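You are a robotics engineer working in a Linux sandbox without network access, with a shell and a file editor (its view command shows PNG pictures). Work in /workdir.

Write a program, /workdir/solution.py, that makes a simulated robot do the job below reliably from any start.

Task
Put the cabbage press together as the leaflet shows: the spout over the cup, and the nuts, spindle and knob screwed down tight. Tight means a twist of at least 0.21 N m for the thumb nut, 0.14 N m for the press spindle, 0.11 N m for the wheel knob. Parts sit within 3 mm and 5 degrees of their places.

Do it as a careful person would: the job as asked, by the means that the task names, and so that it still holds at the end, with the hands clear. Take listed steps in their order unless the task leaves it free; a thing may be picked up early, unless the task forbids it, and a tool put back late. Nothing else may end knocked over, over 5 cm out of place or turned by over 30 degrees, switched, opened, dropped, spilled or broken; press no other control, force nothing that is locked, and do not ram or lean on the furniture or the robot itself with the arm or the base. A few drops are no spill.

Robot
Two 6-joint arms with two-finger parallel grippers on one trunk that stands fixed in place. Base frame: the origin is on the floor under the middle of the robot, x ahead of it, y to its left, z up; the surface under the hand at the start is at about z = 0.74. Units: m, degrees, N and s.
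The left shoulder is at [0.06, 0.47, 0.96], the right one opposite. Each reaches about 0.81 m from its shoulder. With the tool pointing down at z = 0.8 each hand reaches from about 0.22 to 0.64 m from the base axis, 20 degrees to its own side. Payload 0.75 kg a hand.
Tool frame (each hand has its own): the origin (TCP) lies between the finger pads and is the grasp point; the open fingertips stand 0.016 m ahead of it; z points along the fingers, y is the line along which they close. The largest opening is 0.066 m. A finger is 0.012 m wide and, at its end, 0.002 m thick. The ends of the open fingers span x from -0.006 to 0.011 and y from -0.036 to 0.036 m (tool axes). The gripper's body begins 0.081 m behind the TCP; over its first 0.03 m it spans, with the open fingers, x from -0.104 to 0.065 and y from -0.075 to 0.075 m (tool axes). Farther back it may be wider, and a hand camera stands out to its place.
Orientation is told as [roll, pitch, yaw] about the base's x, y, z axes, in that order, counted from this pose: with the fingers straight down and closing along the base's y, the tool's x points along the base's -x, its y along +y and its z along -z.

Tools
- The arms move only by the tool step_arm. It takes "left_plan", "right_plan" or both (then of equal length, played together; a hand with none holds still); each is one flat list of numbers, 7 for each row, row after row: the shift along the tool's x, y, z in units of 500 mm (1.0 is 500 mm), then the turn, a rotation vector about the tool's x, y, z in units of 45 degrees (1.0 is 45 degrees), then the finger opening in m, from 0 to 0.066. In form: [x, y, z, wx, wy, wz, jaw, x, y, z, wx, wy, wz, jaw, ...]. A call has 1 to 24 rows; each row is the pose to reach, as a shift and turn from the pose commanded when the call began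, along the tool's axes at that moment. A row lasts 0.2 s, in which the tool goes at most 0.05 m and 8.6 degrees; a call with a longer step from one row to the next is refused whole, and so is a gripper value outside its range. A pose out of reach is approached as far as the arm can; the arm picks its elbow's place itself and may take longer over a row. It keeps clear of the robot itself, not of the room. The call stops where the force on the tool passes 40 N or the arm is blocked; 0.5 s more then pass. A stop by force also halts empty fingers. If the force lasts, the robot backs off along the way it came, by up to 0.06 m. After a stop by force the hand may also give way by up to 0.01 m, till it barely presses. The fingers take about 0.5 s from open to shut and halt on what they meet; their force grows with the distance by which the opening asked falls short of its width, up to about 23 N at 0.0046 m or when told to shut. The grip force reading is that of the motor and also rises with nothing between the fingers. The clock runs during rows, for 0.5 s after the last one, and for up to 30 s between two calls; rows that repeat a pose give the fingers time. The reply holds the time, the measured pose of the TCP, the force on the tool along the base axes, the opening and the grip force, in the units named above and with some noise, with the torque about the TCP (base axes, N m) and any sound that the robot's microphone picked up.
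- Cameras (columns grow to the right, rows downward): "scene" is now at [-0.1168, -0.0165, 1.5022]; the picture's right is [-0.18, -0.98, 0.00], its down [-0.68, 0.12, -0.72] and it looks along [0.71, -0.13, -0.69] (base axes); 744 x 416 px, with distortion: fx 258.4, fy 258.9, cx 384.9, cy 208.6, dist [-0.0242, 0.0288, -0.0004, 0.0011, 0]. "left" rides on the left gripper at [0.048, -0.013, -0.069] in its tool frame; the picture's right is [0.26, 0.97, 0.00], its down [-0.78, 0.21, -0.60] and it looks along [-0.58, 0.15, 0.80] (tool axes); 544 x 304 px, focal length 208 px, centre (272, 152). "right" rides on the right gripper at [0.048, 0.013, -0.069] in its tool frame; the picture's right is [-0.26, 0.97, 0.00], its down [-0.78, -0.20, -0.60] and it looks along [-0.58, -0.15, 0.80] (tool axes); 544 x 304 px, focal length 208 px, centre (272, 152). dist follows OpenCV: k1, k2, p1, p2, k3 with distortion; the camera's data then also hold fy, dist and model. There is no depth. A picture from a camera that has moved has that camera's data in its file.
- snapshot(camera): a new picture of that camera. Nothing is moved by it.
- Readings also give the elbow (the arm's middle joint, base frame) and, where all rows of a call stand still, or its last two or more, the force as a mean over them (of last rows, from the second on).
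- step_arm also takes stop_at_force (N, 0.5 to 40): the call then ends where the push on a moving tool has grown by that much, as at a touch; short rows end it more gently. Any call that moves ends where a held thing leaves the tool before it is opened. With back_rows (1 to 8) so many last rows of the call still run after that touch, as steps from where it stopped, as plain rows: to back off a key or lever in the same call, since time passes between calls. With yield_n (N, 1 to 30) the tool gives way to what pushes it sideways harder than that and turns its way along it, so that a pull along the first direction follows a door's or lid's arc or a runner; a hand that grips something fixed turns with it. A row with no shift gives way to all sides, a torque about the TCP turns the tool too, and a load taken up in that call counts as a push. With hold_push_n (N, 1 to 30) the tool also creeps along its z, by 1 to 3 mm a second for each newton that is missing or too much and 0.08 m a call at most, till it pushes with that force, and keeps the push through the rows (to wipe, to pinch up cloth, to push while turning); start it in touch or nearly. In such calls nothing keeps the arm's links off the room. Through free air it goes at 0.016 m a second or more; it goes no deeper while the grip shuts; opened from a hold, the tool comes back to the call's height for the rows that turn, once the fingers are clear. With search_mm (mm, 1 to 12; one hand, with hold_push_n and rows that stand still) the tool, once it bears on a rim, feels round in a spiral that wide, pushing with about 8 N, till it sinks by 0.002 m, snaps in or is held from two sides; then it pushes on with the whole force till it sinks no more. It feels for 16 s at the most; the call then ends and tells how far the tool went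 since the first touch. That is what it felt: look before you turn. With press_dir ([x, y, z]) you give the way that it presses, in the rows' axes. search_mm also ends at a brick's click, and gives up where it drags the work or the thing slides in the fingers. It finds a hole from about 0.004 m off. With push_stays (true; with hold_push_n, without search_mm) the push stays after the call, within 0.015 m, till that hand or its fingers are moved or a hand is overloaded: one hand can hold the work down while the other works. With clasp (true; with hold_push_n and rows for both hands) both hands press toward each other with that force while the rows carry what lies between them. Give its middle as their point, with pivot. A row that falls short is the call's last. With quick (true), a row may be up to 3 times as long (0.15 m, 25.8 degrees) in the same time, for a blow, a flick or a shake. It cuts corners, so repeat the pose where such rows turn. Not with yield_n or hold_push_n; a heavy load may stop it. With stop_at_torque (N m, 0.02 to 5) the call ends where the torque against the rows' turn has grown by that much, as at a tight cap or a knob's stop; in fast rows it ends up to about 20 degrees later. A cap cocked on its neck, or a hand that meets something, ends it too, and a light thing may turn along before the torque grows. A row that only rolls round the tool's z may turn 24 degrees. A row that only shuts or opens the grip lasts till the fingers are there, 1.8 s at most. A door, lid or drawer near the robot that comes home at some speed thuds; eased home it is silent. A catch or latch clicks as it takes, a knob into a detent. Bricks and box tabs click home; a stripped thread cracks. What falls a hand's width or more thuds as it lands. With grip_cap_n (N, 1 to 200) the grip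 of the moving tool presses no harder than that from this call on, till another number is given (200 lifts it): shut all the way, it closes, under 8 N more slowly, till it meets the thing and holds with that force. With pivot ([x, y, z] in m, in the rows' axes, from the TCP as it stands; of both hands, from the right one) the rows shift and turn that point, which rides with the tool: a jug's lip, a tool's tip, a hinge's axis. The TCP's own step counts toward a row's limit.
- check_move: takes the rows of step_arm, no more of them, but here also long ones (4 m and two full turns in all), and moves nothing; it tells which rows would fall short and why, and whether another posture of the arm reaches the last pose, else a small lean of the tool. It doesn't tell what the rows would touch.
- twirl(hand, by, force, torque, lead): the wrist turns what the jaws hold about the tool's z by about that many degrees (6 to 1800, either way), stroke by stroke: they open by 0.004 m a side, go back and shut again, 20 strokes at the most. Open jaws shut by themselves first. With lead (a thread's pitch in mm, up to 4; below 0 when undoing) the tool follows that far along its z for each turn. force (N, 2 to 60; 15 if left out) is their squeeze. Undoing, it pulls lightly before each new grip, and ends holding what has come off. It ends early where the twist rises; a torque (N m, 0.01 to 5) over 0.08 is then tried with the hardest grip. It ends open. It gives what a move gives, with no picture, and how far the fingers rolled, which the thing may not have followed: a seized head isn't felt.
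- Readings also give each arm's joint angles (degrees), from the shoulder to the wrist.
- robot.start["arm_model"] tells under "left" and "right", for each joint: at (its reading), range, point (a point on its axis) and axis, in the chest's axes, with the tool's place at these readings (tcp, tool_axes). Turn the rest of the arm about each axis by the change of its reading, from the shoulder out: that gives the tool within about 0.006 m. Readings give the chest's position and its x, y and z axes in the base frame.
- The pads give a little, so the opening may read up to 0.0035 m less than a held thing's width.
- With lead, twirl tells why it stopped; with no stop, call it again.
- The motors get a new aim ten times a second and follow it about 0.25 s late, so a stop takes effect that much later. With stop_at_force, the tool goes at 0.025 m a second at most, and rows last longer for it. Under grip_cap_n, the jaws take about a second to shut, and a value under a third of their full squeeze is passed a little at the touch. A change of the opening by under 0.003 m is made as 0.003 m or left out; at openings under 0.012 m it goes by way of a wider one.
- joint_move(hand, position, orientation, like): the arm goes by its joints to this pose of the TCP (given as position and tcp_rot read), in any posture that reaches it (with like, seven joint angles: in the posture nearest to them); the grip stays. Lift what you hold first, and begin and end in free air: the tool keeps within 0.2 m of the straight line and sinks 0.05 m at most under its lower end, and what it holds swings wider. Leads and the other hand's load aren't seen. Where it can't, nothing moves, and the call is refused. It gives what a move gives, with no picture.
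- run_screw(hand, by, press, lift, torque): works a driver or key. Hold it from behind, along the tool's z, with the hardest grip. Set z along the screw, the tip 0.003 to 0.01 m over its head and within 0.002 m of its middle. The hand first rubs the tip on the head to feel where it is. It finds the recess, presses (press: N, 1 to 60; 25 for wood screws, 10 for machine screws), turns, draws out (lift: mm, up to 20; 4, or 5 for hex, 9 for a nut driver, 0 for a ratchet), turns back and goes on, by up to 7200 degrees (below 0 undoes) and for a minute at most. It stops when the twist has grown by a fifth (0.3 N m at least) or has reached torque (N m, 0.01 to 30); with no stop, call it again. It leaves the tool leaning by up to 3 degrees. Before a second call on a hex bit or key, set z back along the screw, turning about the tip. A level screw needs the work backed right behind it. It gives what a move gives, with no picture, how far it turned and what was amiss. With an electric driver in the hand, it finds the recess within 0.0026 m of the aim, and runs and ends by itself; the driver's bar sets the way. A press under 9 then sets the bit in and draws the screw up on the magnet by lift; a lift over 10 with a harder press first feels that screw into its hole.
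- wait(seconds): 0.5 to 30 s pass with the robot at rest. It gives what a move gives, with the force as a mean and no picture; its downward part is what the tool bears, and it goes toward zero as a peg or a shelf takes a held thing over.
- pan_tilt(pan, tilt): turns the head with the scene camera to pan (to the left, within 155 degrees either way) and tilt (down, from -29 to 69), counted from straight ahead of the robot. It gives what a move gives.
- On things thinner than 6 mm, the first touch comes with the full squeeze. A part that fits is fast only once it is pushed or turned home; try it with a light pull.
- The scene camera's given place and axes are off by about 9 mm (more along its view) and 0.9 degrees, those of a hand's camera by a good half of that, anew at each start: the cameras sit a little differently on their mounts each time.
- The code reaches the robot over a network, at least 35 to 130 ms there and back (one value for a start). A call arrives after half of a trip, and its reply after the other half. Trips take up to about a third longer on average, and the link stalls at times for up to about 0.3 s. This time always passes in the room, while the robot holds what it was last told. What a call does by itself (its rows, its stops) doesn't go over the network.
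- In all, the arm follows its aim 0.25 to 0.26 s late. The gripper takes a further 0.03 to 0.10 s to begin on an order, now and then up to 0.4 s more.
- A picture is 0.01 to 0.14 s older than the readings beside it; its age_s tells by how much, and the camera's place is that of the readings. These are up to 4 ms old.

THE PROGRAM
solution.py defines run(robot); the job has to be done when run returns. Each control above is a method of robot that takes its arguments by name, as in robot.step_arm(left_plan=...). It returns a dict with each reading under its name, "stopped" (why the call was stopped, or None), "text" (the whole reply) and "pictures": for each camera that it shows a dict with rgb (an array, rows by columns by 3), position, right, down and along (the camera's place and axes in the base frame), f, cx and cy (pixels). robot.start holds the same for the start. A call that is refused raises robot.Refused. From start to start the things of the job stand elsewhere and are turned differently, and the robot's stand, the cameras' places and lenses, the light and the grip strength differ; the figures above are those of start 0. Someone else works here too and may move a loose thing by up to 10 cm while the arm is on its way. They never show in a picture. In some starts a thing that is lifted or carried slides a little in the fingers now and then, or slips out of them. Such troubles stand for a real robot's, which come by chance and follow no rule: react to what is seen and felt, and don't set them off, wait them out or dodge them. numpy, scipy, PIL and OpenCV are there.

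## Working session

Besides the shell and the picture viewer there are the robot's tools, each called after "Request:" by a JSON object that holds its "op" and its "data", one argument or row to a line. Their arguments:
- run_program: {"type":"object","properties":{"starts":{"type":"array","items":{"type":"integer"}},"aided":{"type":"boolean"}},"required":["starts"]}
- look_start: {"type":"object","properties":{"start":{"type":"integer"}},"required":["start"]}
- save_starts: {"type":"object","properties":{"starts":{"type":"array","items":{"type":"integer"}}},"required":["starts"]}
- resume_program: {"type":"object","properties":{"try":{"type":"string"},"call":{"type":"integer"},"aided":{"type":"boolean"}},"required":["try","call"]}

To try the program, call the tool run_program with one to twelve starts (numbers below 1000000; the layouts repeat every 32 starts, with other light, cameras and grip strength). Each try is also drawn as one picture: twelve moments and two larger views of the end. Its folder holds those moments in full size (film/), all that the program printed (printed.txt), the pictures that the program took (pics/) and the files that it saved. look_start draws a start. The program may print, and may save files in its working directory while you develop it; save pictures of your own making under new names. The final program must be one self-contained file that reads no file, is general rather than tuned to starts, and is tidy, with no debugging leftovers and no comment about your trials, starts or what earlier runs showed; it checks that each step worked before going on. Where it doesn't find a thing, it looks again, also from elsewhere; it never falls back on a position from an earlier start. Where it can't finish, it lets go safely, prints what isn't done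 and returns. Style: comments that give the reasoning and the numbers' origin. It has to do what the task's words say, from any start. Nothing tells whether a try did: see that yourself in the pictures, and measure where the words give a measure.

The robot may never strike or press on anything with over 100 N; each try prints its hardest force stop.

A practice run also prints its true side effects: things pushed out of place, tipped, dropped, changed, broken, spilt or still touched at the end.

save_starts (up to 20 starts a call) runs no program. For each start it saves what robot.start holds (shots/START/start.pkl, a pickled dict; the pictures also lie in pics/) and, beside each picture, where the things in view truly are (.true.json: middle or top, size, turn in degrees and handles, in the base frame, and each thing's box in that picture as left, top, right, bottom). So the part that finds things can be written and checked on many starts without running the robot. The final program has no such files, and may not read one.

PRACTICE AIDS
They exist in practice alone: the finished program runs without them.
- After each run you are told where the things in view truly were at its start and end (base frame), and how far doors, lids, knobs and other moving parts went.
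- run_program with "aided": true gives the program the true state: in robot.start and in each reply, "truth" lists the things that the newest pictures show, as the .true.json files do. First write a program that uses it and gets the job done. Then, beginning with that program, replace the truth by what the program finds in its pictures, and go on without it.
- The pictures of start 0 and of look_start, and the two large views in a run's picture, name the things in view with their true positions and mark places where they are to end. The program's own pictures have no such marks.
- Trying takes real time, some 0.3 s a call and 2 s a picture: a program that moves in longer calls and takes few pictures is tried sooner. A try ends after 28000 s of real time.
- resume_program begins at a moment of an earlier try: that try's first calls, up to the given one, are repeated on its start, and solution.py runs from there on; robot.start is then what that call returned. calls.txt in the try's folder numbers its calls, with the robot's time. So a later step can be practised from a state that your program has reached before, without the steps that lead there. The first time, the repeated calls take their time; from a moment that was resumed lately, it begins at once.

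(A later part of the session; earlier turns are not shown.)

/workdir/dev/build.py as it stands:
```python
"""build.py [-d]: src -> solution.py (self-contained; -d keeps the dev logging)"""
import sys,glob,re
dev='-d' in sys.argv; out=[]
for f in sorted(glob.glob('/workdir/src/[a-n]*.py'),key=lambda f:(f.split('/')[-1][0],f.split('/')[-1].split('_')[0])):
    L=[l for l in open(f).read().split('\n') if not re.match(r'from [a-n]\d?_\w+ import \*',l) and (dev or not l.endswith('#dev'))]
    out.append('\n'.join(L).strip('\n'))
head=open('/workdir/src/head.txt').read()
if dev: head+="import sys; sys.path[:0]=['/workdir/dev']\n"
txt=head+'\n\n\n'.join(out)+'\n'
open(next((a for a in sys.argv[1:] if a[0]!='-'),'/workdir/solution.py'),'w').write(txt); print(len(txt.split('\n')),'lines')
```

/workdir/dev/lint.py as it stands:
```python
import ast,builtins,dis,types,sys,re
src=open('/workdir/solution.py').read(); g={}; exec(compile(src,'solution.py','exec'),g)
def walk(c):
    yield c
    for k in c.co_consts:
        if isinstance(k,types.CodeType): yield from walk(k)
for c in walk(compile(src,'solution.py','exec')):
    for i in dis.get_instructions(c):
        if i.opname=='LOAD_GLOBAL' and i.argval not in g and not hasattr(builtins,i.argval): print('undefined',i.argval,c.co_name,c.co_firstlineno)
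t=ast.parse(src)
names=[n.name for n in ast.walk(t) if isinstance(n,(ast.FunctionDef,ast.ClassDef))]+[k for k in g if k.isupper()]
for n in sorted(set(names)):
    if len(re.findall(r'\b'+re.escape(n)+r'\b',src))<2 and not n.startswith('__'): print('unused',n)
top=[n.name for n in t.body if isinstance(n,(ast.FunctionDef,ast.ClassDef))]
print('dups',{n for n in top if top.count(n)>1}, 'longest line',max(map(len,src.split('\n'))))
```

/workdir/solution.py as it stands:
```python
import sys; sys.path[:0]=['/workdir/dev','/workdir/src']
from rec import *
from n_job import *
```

```bash
cd /workdir; sed -n 1822,1866p runs/067_start252/log.txt | cut -c1-200; grep -n "nut=" src/*.py | head
```

```text
      #592 t=905.6  R n=1 p=[411.8 -42.  909. ] F=[-3.3, -6.4, 2.0] w=28.1/24.6   
   ROLL 20 at 154 M 0.15 0.04 
      #593 t=906.5  R n=1 p=[411.8 -42.  909. ] F=[-1.3, -2.3, 4.0] w=28.1/24.0   
   ROLL 4 at 158 M 0.21 0.1 
   LEFT nut right 0.6 best 0.1 slips 0
      #594 t=907.4  R n=1 p=[412.2 -41.4 909. ] F=[1.8, 1.2, 2.9] w=46.3/0.0   
      #595 t=911.0  R n=15 p=[411.6 -42.7 914.5] F=[5.1, 4.4, -0.9] w=46.3/0.1   
      #596 picture right
        fit base: ok  q=0.91 n=34 sur=0 step=[-0.2 -0.3 -0.2 -0.1  0.   0.1]
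        fit beam: ok  q=0.48 n=101 sur=2 step=[-0.2  0.3  0.1  0.   0.   0.2]
        fit nut right: ok  q=0.77 n=110 sur=1 step=[ 0.3  0.1  0.  -0.   0.   0.1]
   settle right [ 0.2  1.  -2.6] 1.1 [-0.  -0.4  0.5  0.  -0.2] [1.3 1.  0.6 1.  0.9]
      #597 t=912.1  R n=1 p=[411.9 -42.2 912.8] F=[-3.5, -5.5, 0.6] w=46.3/0.0   
   settle right [ 0.   0.3 -1. ] 0.8 [-0.  -0.3  0.5  0.  -0.2] [1.3 1.1 0.6 1.  0.9]
      #598 t=913.0  R n=1 p=[411.8 -42.1 912.3] F=[-7.3, -10.0, 0.7] w=28.3/23.9   
      #599 t=914.0  R n=2 p=[414.5 -41.5 912. ] F=[7.4, 8.7, 9.6] w=27.3/24.0   
   ROLL 20 at -138 M 0.2 0.09 
      #600 t=914.8  R n=1 p=[414.4 -41.9 911.9] F=[-0.4, -1.5, 4.1] w=27.0/24.0   
   ROLL 8 at -130 M 0.27 0.16 
      #601 t=915.5  R n=1 p=[413.9 -42.3 911.9] F=[-6.9, -9.9, 1.1] w=27.0/23.6   
   ROLL 8 at -122 M 0.28 0.17 
      #602 t=916.5  R n=1 p=[413.7 -42.3 911.8] F=[1.1, -1.0, 5.9] w=27.3/24.0   
   ROLL 8 at -114 M 0.36 0.25 
      #603 t=917.4  R n=1 p=[415.1 -42.8 911.6] F=[-8.0, -13.2, 0.7] w=27.6/24.2   
   ROLL 7 at -107 M 0.34 0.23 
   LEFT nut right 0.4 best 0.25 slips 1
      #604 t=918.3  R n=1 p=[414.6 -41.3 910.1] F=[2.5, 3.6, 3.5] w=46.5/0.1   
      #605 t=919.7  R n=4 p=[410.9 -39.9 911.3] F=[5.3, 6.4, 2.7] w=46.5/0.1   
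      #606 picture right
        fit base: ok  q=0.87 n=33 sur=2 step=[ 0.2  0.9  0.   0.2 -0.1  0.2]
        fit beam: ok  q=0.47 n=98 sur=1 step=[-0.1  0.2 -0.4  0.  -0.   0.1]
        fit nut right: ok  q=0.80 n=114 sur=2 step=[ 0.2  0.3 -0.2 -0.1 -0.1  0. ]
   settle right [ 1.2 -1.1  0. ] 0.4 [-0.  -0.3  0.5  0.  -0.2] [1.3 1.1 0.6 1.  0.9]
      #607 t=920.7  R n=1 p=[411.6 -43.3 911.4] F=[-10.8, -12.4, -2.7] w=46.5/0.1   
   settle right [0.3 1.5 0.4] 0.3 [-0.  -0.3  0.4  0.  -0.2] [1.3 1.1 0.7 1.  0.9]
      #608 t=921.6  R n=1 p=[412.  -42.8 911.7] F=[-5.5, -6.5, 0.1] w=27.3/23.6   
      #609 t=922.8  R n=2 p=[413.5 -42.  911.7] F=[0.4, 1.7, 3.1] w=27.0/24.2   
   ROLL 8 at -151 M 0.31 0.2 
      #610 t=923.6  R n=1 p=[415.  -41.5 911.7] F=[5.7, 5.6, 4.4] w=27.6/24.1   
   ROLL 8 at -143 M 0.33 0.22 
   LEFT nut right 0.3 best 0.25 slips 2
      #611 t=924.5  R n=1 p=[414.7 -41.7 911.1] F=[3.6, 6.0, 2.2] w=46.3/0.0   
      #612 t=925.9  R n=4 p=[414.9 -41.7 949.2] F=[-12.2, -15.0, -3.7] w=46.3/0.0   
==== ['spindle'] None after call 612 t=925.9 cpu=169
ACTION relay spindle ('right', np.float64(2.6), array([ 0.566, -0.273,  0.749]), 'tilt', 27) t 925.9
src/d_shapes.py:25:    nut=[Round('brass', 14.6, 4.9, 15, 'tbsi', bore=4.5), Round('brass', 9, 0, 4.9, 'ujs', bore=4.5)],
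src/d_shapes.py:38:ON_SIDE = dict(spindle=83, sleeve=90, nut=90, knob=90, cup=87)           # the lean in degrees at which these can lie
src/d_shapes.py:39:SQUAT = dict(nut=(0, 180), knob=(0,), cup=(0, 180))                      # and those at which these can stand, as far as pictures tell
src/g2_plans.py:16:             beam=[Hold(31.8, 0, 9, 10)], nut=[Hold(29, 0, 10, 9)], knob=[Hold(25.2, 0, 11, 8)],
src/g2_plans.py:22:               nut=[Hold(29, 0, 7, 12, MAKESHIFT), Hold(15, 0, 7.5, 10, MAKESHIFT + 1, 90)],
src/g3_bench.py:21:UPRIGHT_REACH = dict(nut=0.563, spindle=0.563, knob=0.552)       # by the arm's lengths, less 1 cm
src/g3_bench.py:26:RELAY = dict(dict.fromkeys(HOLDS, 1.8), nut=1.2, knob=1.2, beam=2.5, spindle=2.0, sleeve=8.0, board=np.inf, leaflet=np.inf)
src/k_screws.py:9:THREADS = dict(nut=Thread(1.25, 7, 0.21), spindle=Thread(6, 30, 0.14), knob=Thread(1.25, 7.5, 0.11))
```

```bash
cd /workdir; cat src/d_shapes.py | sed -n 1,109p | cut -c1-220; grep -n "HOLDS = " -A22 src/*.py | cut -c1-220
```

```text
from b_chain import *
from c_pictures import *

# ----------------------------------------------------------------------------
# Shapes, in mm, as measured in close-up pictures. A part's origin is the middle of its
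# foot, with z up as it sits in the press.
# ----------------------------------------------------------------------------

ROD_Y, RING_X = 85, -78                  # from the pedestal's axis, with x away from the robot
ALONG_X = about(1, np.pi / 2)
SHAPES = dict(
    base=[Block('green', (-111.5, 59.3), (-104.4, 104.4), (3, 12.4)),
          Round('green', 45.3, 12.4, 45.6, top=40),
          Round('steel', 27.3, 12.4, 17.9, 'ti', bore=24.1, at=(RING_X, 0)),
          *[Round('steel', 3.6, 12.4, 152, 's', at=(0, y)) for y in (-ROD_Y, ROD_Y)],
          *[Round('steel', 3.3, 152, 167, 'ts', at=(0, y)) for y in (-ROD_Y, ROD_Y)]],
    cup=[Round('white', 22.5, 0.5, 26, 'tisu', bore=20.1, top=23.7), Round('white', 20.1, 0, 3, '')],
    pan=[Round('steel', 60, 3, 30, 'tis', bore=57.4), Round('steel', 57.4, 0, 8, ''),
         Round('steel', 42.4, 8, 13.3, 't'), Round('steel', 5.1, 60, 80, 'tis', bore=3.4, at=(0, 0, 12.7), axes=ALONG_X)],
    basket=[Round('wood', 48.3, 1, 62, 'tijs', bore=43.6)],
    plunger=[Round('wood', 42.1, 1, 8.7), Round('steel', 10.3, 8.7, 65, 'ts')],
    sleeve=[Round('steel', 9.9, 0, 121, 'tbis', bore=4.6)],
    beam=[Block('green', (-103, 103), (-15.9, 15.9), (0.5, 16)),
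          *[Round('hole', r, 15.9, 16.05, 't', at=(x, 0)) for x, r in ((-ROD_Y, 3.9), (0, 6.3), (ROD_Y, 3.9))]],
    nut=[Round('brass', 14.6, 4.9, 15, 'tbsi', bore=4.5), Round('brass', 9, 0, 4.9, 'ujs', bore=4.5)],
    spindle=[Round('steel', 6.6, 0.5, 40, 'bs'), Round('brass', 13.6, 40, 55), Round('steel', 3.4, 55, 81.5, 'ts')],
    wheel=[Round('red', 45.8, 2.6, 10.1, 'tbijs', bore=37.8), Round('red', 11.9, 0, 14, 'ti', bore=4.2),
           *[Round('red', 3.2, 12, 38, 's', at=(0, 0, 6.5), axes=about(2, a * DEG) @ ALONG_X) for a in (0, 120, 240)]],
    knob=[Round('black', 12.6, 0.5, 17.9), Round('black', 12.6, 17.9, 23, 'ts', top=7.9)],
    board=[Block('wood', (-84.7, 84.7), (-29.6, 29.6), (0, 11.3)), Round('wood', 14, 11.3, 36, 'ti', bore=7.1, at=(55, 0))],
    leaflet=[Block('paper', (0, 1), (-210, 210), (0, 305), axes=about(1, 30 * DEG))])


COLLAR = (SHAPES['spindle'][1].z0 + SHAPES['spindle'][1].z1) / 2         # the height of the spindle's brass part
MOUTH = carry(SHAPES['pan'][3].frame, SHAPES['pan'][3].z1 * EZ)          # the middle of the spout's end, in m
DETAIL = dict(board=1, pan=3, wheel=2, beam=1)       # from this solid on, a shape tells what its outline cannot: socket, spout, spokes, holes
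BY_WALL = ('pan', 'basket', 'wheel')       # too wide for the fingers, so held by the wall or rim
ON_SIDE = dict(spindle=83, sleeve=90, nut=90, knob=90, cup=87)           # the lean in degrees at which these can lie
SQUAT = dict(nut=(0, 180), knob=(0,), cup=(0, 180))                      # and those at which these can stand, as far as pictures tell


def kind_of(name):
    return name.split()[0]


def finger(side):
    """One finger of the shut gripper: its tapered end, whose edges show well, and its root."""
    def level(x0, x1, inner, outer, z):
        return (x0, x1, *sorted((side * inner, side * outer)), z)
    return [Wedge('finger', level(-15.4, 16.6, 3.8, 19.9, -25), level(-1.35, 8.95, 0, 0.1, 15.5)),
            Wedge('finger', level(-27, 35, 6, 25, -58), level(-16, 19, 3.8, 21, -25), edges=False),
            Wedge('finger', level(-22, 28, 6, 26, -81), level(-27, 35, 6, 25, -58), edges=False)]


FINGERS = {side: finger(side) for side in (1, -1)}
RAIL = Block('black', (-25, 25), (-75, 75), (-102, -81), '')
MOTOR = Block('black', (-28, 28), (-32, 32), (-165, -102), '')
CAMERA = Block('black', (25, 65), (-28, 28), (-98, -66), '')
BRACKET = Block('black', (-104, -25), (-24, 24), (-150, -81), '')
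WRIST, LOWER_ARM, UPPER = Round('black', 38, -30, 60, ''), Round('black', 38, -300, 0, ''), Round('black', 45, 0, 300, '')
PLATFORM = Block('black', (-300, 175), (-700, 700), (740, 835), '')      # what the arms stand on, from the table's height up


def finger_balls():
    """Balls that fill the +y finger, with its pad; a row is x, y, z and radius."""
    zs = (-75, -58, -40, -25, -14, -5, 2, 7, 11, 14.5)
    low, high = np.interp(zs, (-58, -25, 0, 16), (-27, -16, -7, -6)), np.interp(zs, (-58, -25, 16), (35, 19, 9.5))
    inner, outer = np.interp(zs, (-58, -25, -5), (6, 3.8, 0)), np.interp(zs, (-58, -25, 16), (26, 20.5, 2))
    return np.array([(x, (a + b) / 2, z, (b - a) / 2) for z, x0, x1, a, b in zip(zs, low, high, inner, outer)
                     for x in np.linspace(x0 + (b - a) / 2, x1 - (b - a) / 2, 4)]) * MM


def block_balls(block, radius):
    grid = [np.linspace(a + 0.7 * radius, b - 0.7 * radius, max(round((b - a) / (1.5 * radius)), 1))
            for a, b in zip(block.low, block.high)]
    return np.array([(x, y, z, radius) for x in grid[0] for y in grid[1] for z in grid[2]])


def skin_balls(kind, pitch=11 * MM):
    """Balls that cover a part's surface."""
    grid = np.stack(np.meshgrid(*[np.arange(-20, 26) * pitch] * 3), -1).reshape(-1, 3)
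    off = np.min([solid.distance(carry(inverse(solid.frame), grid)) for solid in SHAPES[kind]], 0)
    near = np.abs(off) < 0.5 * pitch
    return np.c_[grid[near], np.maximum(1 * MM - off[near], 0)]


FINGER_BALLS = finger_balls()
BODY_BALLS = np.vstack([block_balls(RAIL, 17 * MM), block_balls(MOTOR, 24 * MM),
                        block_balls(CAMERA, 16 * MM), block_balls(BRACKET, 19 * MM)])
SKIN = {kind: skin_balls(kind) for kind in SHAPES}
# The middle and radius of a ball round each part.
MIDDLE = {kind: (balls[:, :3].min(0) + balls[:, :3].max(0)) / 2 for kind, balls in SKIN.items()}
BOUND = {kind: np.linalg.norm(balls[:, :3] - MIDDLE[kind], axis=1).max() + 8 * MM for kind, balls in SKIN.items()}


def middle_of(name, T):
    return carry(T, MIDDLE[kind_of(name)])


def lying(kind, lean, yaw=0):
    """The pose of a round part that rests on the table at that lean and yaw, in degrees, with its middle over the origin."""
    axes = about(2, yaw * DEG) @ about(1, lean * DEG)
    lowest = min(z * axes[2, 2] - r * abs(axes[2, 0]) for s in SHAPES[kind] for z, r in ((s.z0, s.r0), (s.z1, s.r1)))
    return pose((TABLE - lowest) * EZ - axes @ MIDDLE[kind] * [1, 1, 0], axes)


def end_for_end(T, height):
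    """A part's pose turned over about the point of its axis at that height."""
    return T @ pose(2 * height * EZ, about(0, np.pi))
src/g2_plans.py:14:HOLDS = dict(cup=[Hold(47, 0, 18, 8)], pan=[Hold(2.6, 58.7, 23.5, 6)], basket=[Hold(4.7, 46, 50, 2)],
src/g2_plans.py-15-             plunger=[Hold(20.6, 0, 54, 5)], sleeve=[Hold(19.8, 0, 104, 4), Hold(19.8, 0, 85, 4, 0.3)],
src/g2_plans.py-16-             beam=[Hold(31.8, 0, 9, 10)], nut=[Hold(29, 0, 10, 9)], knob=[Hold(25.2, 0, 11, 8)],
src/g2_plans.py-17-             wheel=[Hold(8, 41.8, 7, 11.5)], spindle=[Hold(27.5, 0, 47.5, 8), Hold(6.8, 0, 67, 9, 1.0)],
src/g2_plans.py-18-             spout=[Hold(10.2, 73, 12.7, 10)])           # only to turn the pan by, once the basket is in
src/g2_plans.py-19-# Makeshift holds, to get a lying part out of a bad place, or to turn one that is upside down on its side.
src/g2_plans.py-20-MAKESHIFT, LAST_RESORT, SHANK = 4.0, 10.0, 13.2
src/g2_plans.py-21-RESCUES = dict(sleeve=[Hold(19.8, 0, height, 11, MAKESHIFT) for height in (40, 60, 80)],
src/g2_plans.py-22-               nut=[Hold(29, 0, 7, 12, MAKESHIFT), Hold(15, 0, 7.5, 10, MAKESHIFT + 1, 90)],
src/g2_plans.py-23-               knob=[Hold(25.2, 0, 9, 9, MAKESHIFT), Hold(23, 0, 11.5, 10, MAKESHIFT + 1, 90)],
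src/g2_plans.py-24-               cup=[Hold(47, 0, 10, 8, MAKESHIFT), Hold(26, 0, 13, 5, MAKESHIFT + 1, 90)],
src/g2_plans.py-25-               spindle=[Hold(27.5, 0, 47.5, 8, MAKESHIFT), Hold(27.5, 0, 47.5, 12, MAKESHIFT + 0.5),
src/g2_plans.py-26-                        *[Hold(SHANK, 0, height, 11, MAKESHIFT + 0.5) for height in (12, 26)], Hold(6.8, 0, 73, 11, MAKESHIFT + 1.5),
src/g2_plans.py-27-                        *[Hold(29.3, 0, 47.5, 9, MAKESHIFT + abs(skew) / 12, skew) for skew in (-30, -15, 15, 30)],
src/g2_plans.py-28-                        # Where its collar is out of reach, fingers that shut askew on the shank hold it or turn it their way.
src/g2_plans.py-29-                        *[Hold(15 + abs(skew) * 0.28, 0, 11, 13.5, LAST_RESORT, skew) for skew in (-52, -44, -30, 30, 44, 52)]])
src/g2_plans.py-30-AIR = 14 * MM                            # the fingers open this much wider than the part
src/g2_plans.py-31-
src/g2_plans.py-32-
src/g2_plans.py-33-class Grips:
src/g2_plans.py-34-    """All ways to grip one kind of part: tool poses in the part's frame, with widths and prices."""
src/g2_plans.py-35-
src/g2_plans.py-36-    def __init__(self, kind):
```

```bash
cd /workdir/dev; export OMP_NUM_THREADS=1 OPENBLAS_NUM_THREADS=1; python3 build.py; python3 lint.py; wc /workdir/solution.py; sed -n 1,420p /workdir/solution.py
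```

```text
2966 lines
dups set() longest line 150
  2965  21075 166900 /workdir/solution.py
"""Put the cabbage press together.

The parts are found by fitting their known shapes to the cameras' pictures; one Kalman filter keeps
their poses together with the errors of the arms and of the cameras' mounts. They go in in the leaflet's
order, each under the eyes of the hands' cameras, and each is checked on its seat before the next one.
Where the screws are out of an upright hand's reach, both hands slide the press nearer, and back at the end.
After any trouble the hands are freed, what has moved is looked for again, and the step is planned anew.
"""
from collections import namedtuple
from copy import copy, deepcopy
from itertools import islice

import cv2
import numpy as np
from scipy.ndimage import map_coordinates
from scipy.optimize import linprog
from scipy.spatial import cKDTree
from scipy.spatial.transform import Rotation

# ----------------------------------------------------------------------------
# Geometry. Lengths are in m, a pose is a 4 x 4 matrix in the robot's base frame.
# ----------------------------------------------------------------------------

MM = 0.001
DEG = np.pi / 180
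EX, EY, EZ = np.eye(3)
TABLE = 0.74                             # height of the work surface, from the task


def unit(v):
    return v / (np.linalg.norm(v, axis=-1, keepdims=True) + 1e-12)


def size(v):
    return float(np.linalg.norm(v))


def wrap(angle):
    return (angle + np.pi) % (2 * np.pi) - np.pi


def turn(vector):
    """The rotation matrix of a rotation vector."""
    return cv2.Rodrigues(np.asarray(vector, float))[0]


def turn_of(matrix):
    return Rotation.from_matrix(matrix[:3, :3]).as_rotvec()


def pose(place=(0, 0, 0), axes=np.eye(3)):
    T = np.zeros(np.broadcast_shapes(np.shape(place)[:-1], np.shape(axes)[:-2]) + (4, 4))
    T[..., :3, :3], T[..., :3, 3], T[..., 3, 3] = axes, place, 1
    return T


def inverse(T):
    return pose(-T[:3, :3].T @ T[:3, 3], T[:3, :3].T)


def carry(T, points):
    return np.asarray(points) @ T[:3, :3].T + T[:3, 3]


def nudged(T, step):
    """T shifted by step[:3] and turned by step[3:] about its own origin, in outer axes."""
    return pose(T[:3, 3] + step[:3], turn(step[3:]) @ T[:3, :3])


def shifted(T, shift):
    return pose(T[..., :3, 3] + shift, T[..., :3, :3])


def step_between(A, B):
    """The step for which nudged(A, step) is B."""
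    return np.r_[B[:3, 3] - A[:3, 3], turn_of(B[:3, :3] @ A[:3, :3].T)]


def passed_on(A, B):
    """The matrix that turns a nudge of pose A into that of pose B, which is fixed to it."""
    M = np.eye(6)
    M[:3, 3:] = np.cross(np.eye(3), B[:3, 3] - A[:3, 3]).T
    return M


def both(R):
    """The matrix that turns both halves of a nudge into other axes."""
    return np.kron(np.eye(2), R)


def doubt(shift, tilt):
    """The covariance of a nudge, from its deviations in mm and degrees."""
    return np.diag(np.r_[np.ones(3) * shift * MM, np.ones(3) * tilt * DEG] ** 2)


def standing(x, y, yaw=0.0, z=TABLE):
    return pose((x, y, z), turn(yaw * EZ))


def yaw_of(T):
    return np.arctan2(T[1, 0], T[0, 0])


def lean_of(T):
    return np.arccos(np.clip(T[2, 2], -1, 1))


def slab(start, way, low, high):
    """The stretch of each ray that lies between two parallel planes."""
    way = np.where(np.abs(way) < 1e-9, 1e-9, way)
    a, b = (low - start) / way, (high - start) / way
    return np.minimum(a, b), np.maximum(a, b)


class Round:
    """A cylinder, cone or tube about its z axis; the measures are given in mm.

    edges names the outlines that show well in pictures: t top rim, b bottom rim, u the same unless
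    it is seen from above, i and j top and bottom rim of the bore, s the two flanks.
    """

    def __init__(self, stuff, radius, z0, z1, edges='tbs', bore=0, top=None, at=(0, 0), axes=np.eye(3)):
        self.stuff, self.edges = stuff, edges
        self.r0, self.r1, self.bore = radius * MM, (top or radius) * MM, bore * MM
        self.z0, self.z1 = z0 * MM, z1 * MM
        self.frame = pose(np.r_[at, 0, 0][:3] * MM, axes)

    def outline(self, eye, spacing):
        """Points on the edges and flanks as seen from eye, each with its tangent."""
        rims = dict(t=(self.r1, self.z1), b=(self.r0, self.z0), i=(self.bore, self.z1), j=(self.bore, self.z0))
        for kind in self.edges.replace('u', 'b' * int(unit(eye)[2] < 0.35)):
            if kind in rims:
                r, z = rims[kind]
                a = np.linspace(0, 2 * np.pi, int(np.clip(2 * np.pi * r / spacing, 12, 90)), endpoint=False)
                yield np.c_[r * np.cos(a), r * np.sin(a), z + 0 * a], np.c_[-np.sin(a), np.cos(a), 0 * a]
                continue
            slope = (self.r1 - self.r0) / (self.z1 - self.z0)
            ratio = (self.r0 + slope * (eye[2] - self.z0)) / (size(eye[:2]) + 1e-9)
            if abs(ratio) < 1:
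                n = int(np.clip((self.z1 - self.z0) / spacing, 3, 40))
                z = self.z0 + (np.arange(n) + 0.5) / n * (self.z1 - self.z0)
                for a in np.arctan2(eye[1], eye[0]) + np.array([1, -1]) * np.arccos(ratio):
                    out = np.array([np.cos(a), np.sin(a), 0])
                    yield (np.outer(self.r0 + slope * (z - self.z0), out) + np.outer(z, EZ),
                           np.tile(unit(slope * out + EZ), (n, 1)))

    def cast(self, eye, rays):
        """How far each ray goes till it meets the solid, and the number of the face met."""
        def within(r, slope):
            r_eye, r_way = r + slope * (eye[2] - self.z0), slope * rays[:, 2]
            a = np.maximum(rays[:, 0] ** 2 + rays[:, 1] ** 2 - r_way ** 2, 1e-9)
            b = rays[:, :2] @ eye[:2] - r_eye * r_way
            d = b * b - a * (eye[:2] @ eye[:2] - r_eye ** 2)
            root = np.sqrt(np.abs(d))
            return np.where(d > 0, (-b - root) / a, np.inf), np.where(d > 0, (-b + root) / a, -np.inf)

        near, far = slab(eye[2], rays[:, 2], self.z0, self.z1)
        enter, leave = within(self.r0, (self.r1 - self.r0) / (self.z1 - self.z0))
        face, near, far = (enter > near).astype(int), np.maximum(near, enter), np.minimum(far, leave)
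        if self.bore:
            enter, leave = within(self.bore, 0)
            hollow = (near > enter) & (near < leave)
            face, near = np.where(hollow, 2, face), np.where(hollow, leave, near)
        return np.where((near < far) & (near > 0), near, np.inf), face

    def distance(self, points):
        r = np.hypot(points[..., 0], points[..., 1])
        across = np.maximum(r - max(self.r0, self.r1), self.bore - r if self.bore else -1)
        along = np.maximum(self.z0 - points[..., 2], points[..., 2] - self.z1)
        return np.hypot(np.maximum(across, 0), np.maximum(along, 0)) + np.minimum(np.maximum(across, along), 0)


class Block:
    """A box, given in mm; edges as for Round, with s for the upright ones."""

    def __init__(self, stuff, xs, ys, zs, edges='tbs', axes=np.eye(3)):
        self.stuff, self.edges, self.frame = stuff, edges, pose(axes=axes)
        self.low, self.high = np.array([xs, ys, zs]).T * MM

    def outline(self, eye, spacing):
        (x0, y0, z0), (x1, y1, z1) = self.low, self.high
        ring = [(x0, y0), (x1, y0), (x1, y1), (x0, y1)]
        for a, b in zip(ring, ring[1:] + ring[:1]):
            lines = dict(t=((*a, z1), (*b, z1)), b=((*a, z0), (*b, z0)), s=((*a, z0), (*a, z1)))
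            for p, q in (np.array(lines[kind]) for kind in self.edges):
                n = int(np.clip(size(q - p) / spacing, 2, 40))
                yield p + np.outer((np.arange(n) + 1) / (n + 1), q - p), np.tile(unit(q - p), (n, 1))

    def cast(self, eye, rays):
        near, far = slab(eye, rays, self.low, self.high)
        face, near, far = near.argmax(1), near.max(1), far.min(1)
        return np.where((near < far) & (near > 0), near, np.inf), face

    def distance(self, points):
        out = np.maximum(self.low - points, points - self.high)
        return np.linalg.norm(np.maximum(out, 0), axis=-1) + np.minimum(out.max(-1), 0)


class Wedge:
    """The solid between two level rectangles, each given as (x0, x1, y0, y1, z) in mm."""

    def __init__(self, stuff, foot, tip, edges=True):
        self.stuff, self.frame = stuff, np.eye(4)
        foot, tip = (np.array([(x0, y0, z), (x1, y0, z), (x1, y1, z), (x0, y1, z)]) * MM
                     for x0, x1, y0, y1, z in (foot, tip))
        self.lines = [*zip(foot, tip), *zip(tip, np.roll(tip, 1, 0))] if edges else []
        self.normals = np.vstack([unit(np.cross(np.roll(foot, -1, 0) - foot, tip - foot)), -EZ, EZ])
        self.levels = (self.normals * np.vstack([foot, foot[0], tip[0]])).sum(1)
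        self.corners = foot, tip

    def outline(self, eye, spacing):
        for p, q in self.lines:
            n = int(np.clip(size(q - p) / spacing, 1, 25))
            yield p + np.outer((np.arange(n) + 1) / (n + 1), q - p), np.tile(unit(q - p), (n, 1))

    def cast(self, eye, rays):
        closing = rays @ self.normals.T
        way = (self.levels - self.normals @ eye) / np.where(np.abs(closing) < 1e-9, 1e-9, closing)
        enter, far = np.where(closing < 0, way, -np.inf), np.where(closing >= 0, way, np.inf).min(1)
        near = enter.max(1)
        return np.where((near < far) & (near > 0), near, np.inf), enter.argmax(1)

    def distance(self, points):
        return (points @ self.normals.T - self.levels).max(-1)


# ----------------------------------------------------------------------------
# The arms' kinematics, as robot.start["arm_model"] gives them. Joints, in radians:
# waist, shoulder, elbow, forearm roll, wrist pitch, wrist roll. All functions take
# one posture or an array of them.
# ----------------------------------------------------------------------------

HANDS = ('left', 'right')
OTHER = dict(left='right', right='left')
SHOULDER = dict(left=np.array([0.06, 0.47, 0.96]), right=np.array([0.06, -0.47, 0.96]))
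UPPER_ARM, FOREARM, HAND = np.array([0.0595, 0, 0.3]), 0.3, 0.1997
REACH = size(UPPER_ARM) + FOREARM                                  # shoulder to wrist, stretched
# Inside the joints' ranges by more than their offsets; the wrist stays bent one way, so it never flips.
JOINT_LOW = np.array([-120, -60, 0, -85, 17, -166]) * DEG
JOINT_HIGH = np.array([120, 67, 150, 85, 120, 166]) * DEG
FINGERS_DOWN = np.diag([-1.0, 1.0, -1.0])


def about(axis, angles):
    """Rotation matrices about the x, y or z axis (0, 1, 2)."""
    c, s = np.cos(angles), np.sin(angles)
    i, j = (axis + 1) % 3, (axis + 2) % 3
    R = np.zeros(np.shape(angles) + (3, 3))
    R[..., axis, axis], R[..., i, i], R[..., j, j], R[..., j, i], R[..., i, j] = 1, c, c, s, -s
    return R


def aimed(heading, tilt, roll=0.0):
    """Tool axes with the fingers tilted from straight down toward a heading."""
    return about(2, heading) @ about(1, -np.asarray(tilt)) @ FINGERS_DOWN @ about(2, roll)


def heading_to(hand, point):
    way = point - SHOULDER[hand]
    return np.arctan2(way[..., 1], way[..., 0])


def range_to(hand, point):
    return np.linalg.norm(point[..., :2] - SHOULDER[hand][:2], axis=-1)


def links(hand, q):
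    """The poses of upper arm, forearm, rolled forearm, wrist and tool."""
    waist = about(2, q[..., 0])
    upper, fore = waist @ about(1, q[..., 1]), waist @ about(1, q[..., 1] + q[..., 2])
    rolled = fore @ about(2, q[..., 3])
    bent = rolled @ about(1, q[..., 4])
    elbow = SHOULDER[hand] + upper @ UPPER_ARM
    wrist = elbow + FOREARM * fore[..., 2]
    return (pose(SHOULDER[hand], upper), pose(elbow, fore), pose(wrist, rolled), pose(wrist, bent),
            pose(wrist + HAND * bent[..., 2], bent @ about(2, q[..., 5])))


def tool_at(hand, q):
    return links(hand, q)[-1]


def joints_for(hand, T):
    """The joints for a tool pose, and the reach that is left over (below 0: out of reach or range)."""
    wrist = T[..., :3, 3] - HAND * T[..., :3, 2] - SHOULDER[hand]
    far, upper, crook = np.linalg.norm(wrist, axis=-1), size(UPPER_ARM), np.arctan2(*UPPER_ARM[::2])
    bend = np.arccos(np.clip((far ** 2 - upper ** 2 - FOREARM ** 2) / (2 * upper * FOREARM), -1, 1))
    waist = np.arctan2(wrist[..., 1], wrist[..., 0])
    rise = (np.arctan2(np.hypot(wrist[..., 0], wrist[..., 1]), wrist[..., 2])
            - np.arctan2(FOREARM * np.sin(bend), upper + FOREARM * np.cos(bend)))
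    M = np.swapaxes(about(2, waist) @ about(1, rise + bend), -1, -2) @ T[..., :3, :3]
    q = np.stack([waist, rise - crook, bend + crook, np.arctan2(M[..., 1, 2], M[..., 0, 2]),
                  np.arccos(np.clip(M[..., 2, 2], -1, 1)), np.arctan2(M[..., 2, 1], -M[..., 2, 0])], -1)
    inside = np.minimum(q - JOINT_LOW, JOINT_HIGH - q).min(-1)
    return q, np.where(inside > 0, REACH - far, np.minimum(inside, REACH - far))


def jacobian(hand, q):
    """The tool's nudge for a small turn of each joint."""
    upper, fore, rolled, bent, tool = links(hand, q)
    axes = np.array([EZ, upper[:3, 1], fore[:3, 1], fore[:3, 2], rolled[:3, 1], bent[:3, 2]])
    levers = tool[:3, 3] - np.array([T[:3, 3] for T in (upper, upper, fore, fore, bent, bent)])
    return np.vstack([np.cross(axes, levers).T, axes.T])


def read_pose(reading, hand):
    axes = Rotation.from_euler('xyz', reading[hand + '_tcp_rot'], degrees=True).as_matrix() @ FINGERS_DOWN
    return pose(reading[hand + '_position'], axes)


# ----------------------------------------------------------------------------
# Pictures: finding the edges that a part's model foretells.
# ----------------------------------------------------------------------------

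# Tint of each stuff as (red - green, yellow - blue) over brightness, with the table as grey.
TINT = dict(green=(-0.12, 0.05), red=(0.30, 0.15), brass=(0.09, 0.30), wood=(0.08, 0.14))
# Which of two grey stuffs is the brighter, where that does not depend on reflections.
SHADE = dict(black=-1, finger=-1, hole=-1, table=0, green=0, red=0, brass=0, wood=0)


def tint_of(rgb):
    r, g, b = np.moveaxis(rgb, -1, 0)
    return np.stack([r - g, (r + g) / 2 - b], -1) / (r + g + b + 0.1)[..., None]


class Picture:
    """One camera picture with its lens model."""

    def __init__(self, shot, balance=(1, 1, 1)):
        self.rgb = (shot['rgb'] * np.asarray(balance) / 255).astype(np.float32)
        self.focal = np.array([shot['f'], shot.get('fy', shot['f'])])
        self.centre = np.array([shot['cx'], shot['cy']]) - 0.5      # pixel centres are whole numbers
        self.dist = np.array(shot.get('dist', np.zeros(5)), float)
        self.extent = np.array(self.rgb.shape[1::-1])
        u, _, v = np.linalg.svd(np.array([shot['right'], shot['down'], shot['along']]).T)
        self.told = pose(shot['position'], u @ v)
        self.glare, self.maps = shot['rgb'][..., :2].min(2) > 248, {}

    def painted(self, stuff):
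        """The same picture, with the spots that a lamp's glare has bleached in that stuff's colour."""
        other, colour = copy(self), 0.6 + 1.9 * np.array(TINT[stuff]) @ [(1 / 2, -1 / 2, 0), (1 / 3, 1 / 3, -2 / 3)]
        other.rgb, other.maps = np.where(self.glare[..., None], colour, self.rgb).astype(np.float32), {}
        return other

    def pixels(self, points):
        """Where points, given in the camera's axes, show."""
        xy = np.clip(points[..., :2] / np.maximum(points[..., 2:], 1e-3), -3, 3)
        if self.dist.any():
            k1, k2, p1, p2, k3 = self.dist
            x, y = xy[..., :1], xy[..., 1:]
            rr = x * x + y * y
            xy = xy * (1 + rr * (k1 + rr * (k2 + rr * k3))) + np.concatenate(
                [2 * p1 * x * y + p2 * (rr + 2 * x * x), p1 * (rr + 2 * y * y) + 2 * p2 * x * y], -1)
        return xy * self.focal + self.centre

    def rays(self, pixels):
        """Unit rays through pixels, in the camera's axes."""
        xy = (pixels - self.centre) / self.focal
        for _ in range(6 if self.dist.any() else 0):
            xy = xy + 0.8 * (pixels - self.pixels(np.c_[xy, np.ones(len(xy))])) / self.focal
        return unit(np.c_[xy, np.ones(len(xy))])

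    def inside(self, pixels, border=3):
        return np.all((pixels > border) & (pixels < self.extent - 1 - border), -1)

    def sample(self, pixels, image=None):
        image = self.rgb if image is None else image
        return np.stack([map_coordinates(image[..., k], [pixels[..., 1], pixels[..., 0]], order=1, mode='nearest')
                         for k in range(image.shape[2])], -1)

    def slopes(self, blur):
        """Gradients along x and y of the two tints and of log brightness, at one scale."""
        if blur not in self.maps:
            soft = cv2.GaussianBlur(self.rgb, (0, 0), 0.7)
            layers = cv2.GaussianBlur(np.dstack([tint_of(soft), np.log(soft.mean(2) + 0.06)]), (0, 0), blur)
            gain = 2.5 * np.hypot(blur, 1.0)                       # a step of 1 then peaks at about 1
            self.maps[blur] = np.concatenate([np.gradient(layers, axis=a) for a in (1, 0)], -1) * gain
        return self.maps[blur]

    def likeness(self, stuff):
        """For each pixel, from 0 to 1: how well its colour suits a stuff, against the table round it."""
        if 'table' not in self.maps:
            small = cv2.resize(np.clip(self.rgb * 255, 0, 255).astype(np.uint8), None, fx=0.25, fy=0.25, interpolation=cv2.INTER_AREA)
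            around = cv2.resize(cv2.medianBlur(small, 25), tuple(self.extent)).astype(np.float32) / 255
            own = tint_of(around)
            tint = tint_of(cv2.GaussianBlur(self.rgb, (0, 0), 0.6)) - own * (np.linalg.norm(own, axis=2, keepdims=True) < 0.035)
            light, strength = self.rgb.mean(2) / (around.mean(2) + 0.02), np.linalg.norm(tint, axis=2)
            grey, dark = np.exp(-(strength / 0.05) ** 2), np.clip((0.65 - light) / 0.25, 0, 1)
            self.maps.update(table=grey * (1 - dark), white=grey * (1 - dark), paper=grey * (1 - dark), black=grey ** 0.3 * dark,
                             steel=0.3 + 0.7 * grey, hole=0.5 + 0.5 * dark, finger=0.5 + 0.5 * dark)
            for name, hue in TINT.items():
                aside = np.arccos(np.clip(tint @ unit(np.array(hue)) / (strength + 1e-6), -1, 1))
                self.maps[name] = np.tanh(strength / (0.3 * size(hue))) * np.exp(-(aside / (35 * DEG)) ** 2)
        return self.maps[stuff]


def first_hits(solids, eye, rays):
    """For each ray the distance to the nearest of the (solid, pose) pairs, its index and face."""
    depth, which, face = np.full(len(rays), np.inf), np.full(len(rays), -1), np.zeros(len(rays), int)
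    for k, (solid, T) in enumerate(solids):
        d, f = solid.cast(carry(inverse(T), eye), rays @ T[:3, :3])
        nearer = d < depth
        depth[nearer], which[nearer], face[nearer] = d[nearer], k, f[nearer]
    return depth, which, face


class Edges:
    """The visible edge points of some solids, and what should lie on their two sides."""

    def __init__(self, picture, camera, own, others=(), spacing=5.0):
        self.picture, eye, to_camera = picture, camera[:3, 3], inverse(camera)
        points, tangents, lines, owners = [np.zeros((0, 3))], [np.zeros((0, 3))], [], []
        for k, (solid, T) in enumerate(own):
            step = spacing * max(size(T[:3, 3] - eye), 0.06) / picture.focal[0]
            for p, t in solid.outline(carry(inverse(T), eye), step):
                lines += [len(points)] * len(p)
                owners += [k] * len(p)
                points.append(carry(T, p))
                tangents.append(t @ T[:3, :3].T)
        points, tangents = np.vstack(points), np.vstack(tangents)
```

```bash
cd /workdir; grep -n -i -E "trial|earlier run|start [0-9]|starts|debug|#dev|TODO|practice|truth|note\(|checkpoint|open\(|pickle|tried|runs? [0-9]" solution.py | cut -c1-200; echo ----; grep -n "print(" solution.py | cut -c1-200; echo ---; diff <(cat bak/clean_c16b.py) solution.py | head -150
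```

```text
469:        """Mean agreement of the edges for many trial places at once (trials x edges x 2)."""
479:        """How well the colours beside the edges suit the stuffs, each stuff counting alike, for many trial places."""
510:    """The likeliest nudge of the solids, by ever narrower clouds of trials drawn from covariance."""
518:        trials = mean + np.r_[np.zeros((1, 6)), random.normal(size=(count, 6))] @ cloud.T
519:        score = edges.support(edges.at + np.einsum('eij,tj->tei', flow, trials), blur)
520:        elite = trials[np.argsort(0.004 * (trials ** 2).sum(1) - score)[:max(count // 80, 10)]]
1422:        places, tried = self.places()[1:], []
1426:            if all(size(place - other) > 0.03 for other in [self.world.at('base')[:3, 3], *tried]):
1427:                tried.append(place)
1545:    trials = shifted(T, max(height - T[2, 3], 0) * EZ + np.outer(inward + np.arange(0, 0.1, 0.005), way))
1546:    q, spare = joints_for(hand, trials)
1823:        """A part may have slid in the fingers or been pushed, so other guesses are tried, too. They must fit clearly better.
1895:        trials, ring = world.at('pan') @ pose(np.outer(lifts, EZ), about(2, yaws)), about(0, np.arange(0, 360, 30) * DEG) @ EY
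1897:        pixels = picture.pixels(moved(inverse(world.at(hand + ' camera')) @ trials, spots)[..., :3])
1903:        world.assume('pan', hand + ' camera', trials[contrast.argmax()], np.eye(6)[5], [0.5 * DEG])
2163:        trials = forces + np.arange(-10, 11)[:, None, None] * np.array([EY, -EY])
2164:        twists, pushes = np.cross(levers, trials)[..., 2], (trials * levers).sum(-1) / np.linalg.norm(levers, axis=1)
2165:        return trials[((twists / 9) ** 6 + (pushes / 20) ** 6).sum(1).argmin()]
2478:            # Edges are blurred by as much as the steps between the trial poses move them.
2510:        trials = []
2516:                trials += [(fit, askew)] * self.vacant(name, fit.result())
2517:        return max(trials, key=lambda trial: trial[0].evidence() - 30 * (trial[0].quality - trial[0].worth()), default=(None, False))
2520:        """Whether a nut fits better where the spindle seems to be, or the other way round. That is tried on a copy of what is known."""
2523:        trial, other, spot = copy(self), 'nut left' if fit.name == 'spindle' else 'spindle', brass_of(fit.name, fit.result())
2524:        trial.world, trial.bar, trial.last = deepcopy(self.world), FAIR_FIT, {}
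2525:        trial.world.lost.update((fit.name, other))
2526:        poses = [T for T in trial.near(camera, picture, other, spot) if size((brass_of(other, T) - spot)[:2]) < 0.015]
2527:        rival, _ = trial.match(camera, picture, other, poses)
2780:        self.todo, self.loose = list(SEATS), None        # loose: a part that is on but has yet to be turned home
2809:        self.todo.remove(name)
2882:            self.todo, self.loose = [self.loose] + self.todo, None
2884:        for name in self.todo[:2] if self.bench else ():         # one that slipped over its guide may have gone home by itself
2899:        action = self.bench.next_action(self.todo)
2901:            self.world.drop(self.todo[0])                # it may have been mistaken
2902:            raise Trouble(f'no way was found to put the {self.todo[0]} in')
2906:        action = self.bench.way_home(self.todo)
2933:        missed = {name: 0 for name in ['base', *SEATS] if name not in self.todo}
2951:            self.persist(self.build, lambda: self.todo or self.loose)
2954:            self.persist(self.check_spout, lambda: not (self.aimed or self.todo))
2956:        undone = [f'the {self.loose} is not turned home'] * bool(self.loose) + [f'the {name} is not in' for name in self.todo]
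2959:        if not (self.aimed or self.todo):
----
2335:            print(f'The fingers slip on the {self.name} at about {self.best:.2f} N m; it may not be quite tight.')
2833:        print(f"{self.arms.reading['time_s']:.0f} s: {news}.")
2944:                print(f'Not done: the {name} is no longer seen in its place.')
2961:        print('Not done: ' + '; '.join(undone) + '.' if undone else 'All parts are in and screwed down.')
---
457a458,460
>     def against(self, stuff):
>         return (self.stuffs == stuff).any(0)
> 
881c884,885
<         return self.matched[mine].sum() / max(self.shown.clear[mine].sum(), 8)
---
>         slats = self.shown.against('wood') & (self.name == 'pan')        # the basket's look like a spout
>         return self.matched[mine & ~slats].sum() / max(self.shown.clear[mine].sum(), 8)
890c894,897
<         return min(self.quality, 0.2 + self.detail(), 0.25 + self.crosswise()) if self.count else 0
---
>         if not self.count:
>             return 0
>         long = kind_of(self.name) == 'sleeve' and lean_of(self.result()) > 20 * DEG        # the leaflet's lines look like that
>         return min(self.quality, 0.2 + self.detail(), 0.25 + self.crosswise()) * (1 - long * self.shown.against('paper').mean())
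1872,1873c1879,1883
<             edges = Edges(picture, self.world.at(camera + ' camera'), solids[first:], solids[:first], 2)
<             return edges.support(edges.at, 1) * len(edges) / (len(edges) + 8) if len(edges) else 0
---
>             edges = Edges(picture, self.world.at(camera + ' camera'), solids[first:], solids[:first] + near, 2)
>             return edges.support(edges.at, 1) * (~edges.against('wood')).sum() / (len(edges) + 8) if len(edges) else 0
> 
>         near = [pair for other in self.world.parts() if other != name and size((self.world.at(other) - T)[:2, 3]) < 0.16
>                 for pair in self.world.solids(other)]
2341a2352
> FAR = dict(pan=0.33)                     # from nearer, its spout may be out of the picture
2406,2408c2417,2420
<         """Whether a part at that pose is within the kit's area, or near where it was, and in no other thing's place."""
<         spot, (low, high) = spot_of(name, T)[:2], self.area
<         within = (spot > low).all() and (spot < high).all() or name in ('base', 'leaflet')
---
>         """Whether a part at that pose is in no other thing's place, and near where it was or, once that has been looked at, in the kit's area."""
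>         spot, (low, high), niche = spot_of(name, T)[:2], self.area, self.in_niche(name, T)
>         gone = niche or name not in self.last or self.visits_to(self.last[name][:3, 3])
>         within = gone and (spot > low).all() and (spot < high).all() or name in ('base', 'leaflet')
2413c2425
<         return bool((within or moved_off) and not double and self.clash(name, T, self.in_niche(name, T)) < 0.16)
---
>         return bool((within or moved_off) and not double and self.clash(name, T, niche) < 0.16)
2559c2571
<     def visit(self, point, far=0.26, side=None):
---
>     def visit(self, point, far, side=None):
2575a2588,2591
>             if name == wanted == 'pan' and fit.holds() and fit.worth() < SURE_FIT:       # the first picture may have missed the spout
>                 T = self.world.at(name)
>                 self.world.loosen(name, doubt(0, 4 * EZ), step_between(T, self.eyes.spun(camera, picture, name, T)))
>                 fit = self.eyes.fit(camera, picture, name)
2588c2604
<         view = self.visit(point, 0.2, side)
---
>         view = self.visit(point, FAR.get(name, 0.2), side)
2605c2621,2623
<         yield places(standing(*T[:2, 3]) for name, T in self.last.items() if name in lost)
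---
>         # Many a straight edge looks like a fallen sleeve, so the pegs are looked at before all else.
>         yield places(shifted(T, MIDDLE['sleeve'] * EZ) for name in self.last if kind_of(name) == 'sleeve' for T in self.niches(name)[:1])
>         yield places(standing(*self.last[name][:2, 3]) for name in SEARCH_ORDER if name in lost and name in self.last)
2650c2668
<                 view = self.visit(spot_of(*due[0][1:]) if due[0].name else due[0].pose[:3, 3])
---
>                 view = self.visit(spot_of(*due[0][1:]) if due[0].name else due[0].pose[:3, 3], FAR.get(due[0].name, 0.26))
2882a2901
>             self.world.drop(self.todo[0])                # it may have been mistaken
```

```bash
cd /workdir; cp solution.py bak/clean_c16c.py; python3 -c "import ast,sys; ast.parse(open('solution.py').read()); print('ok')"; md5sum solution.py
```

```text
ok
121cb3bfc04eda13e6d15098d4f964f2  solution.py
```

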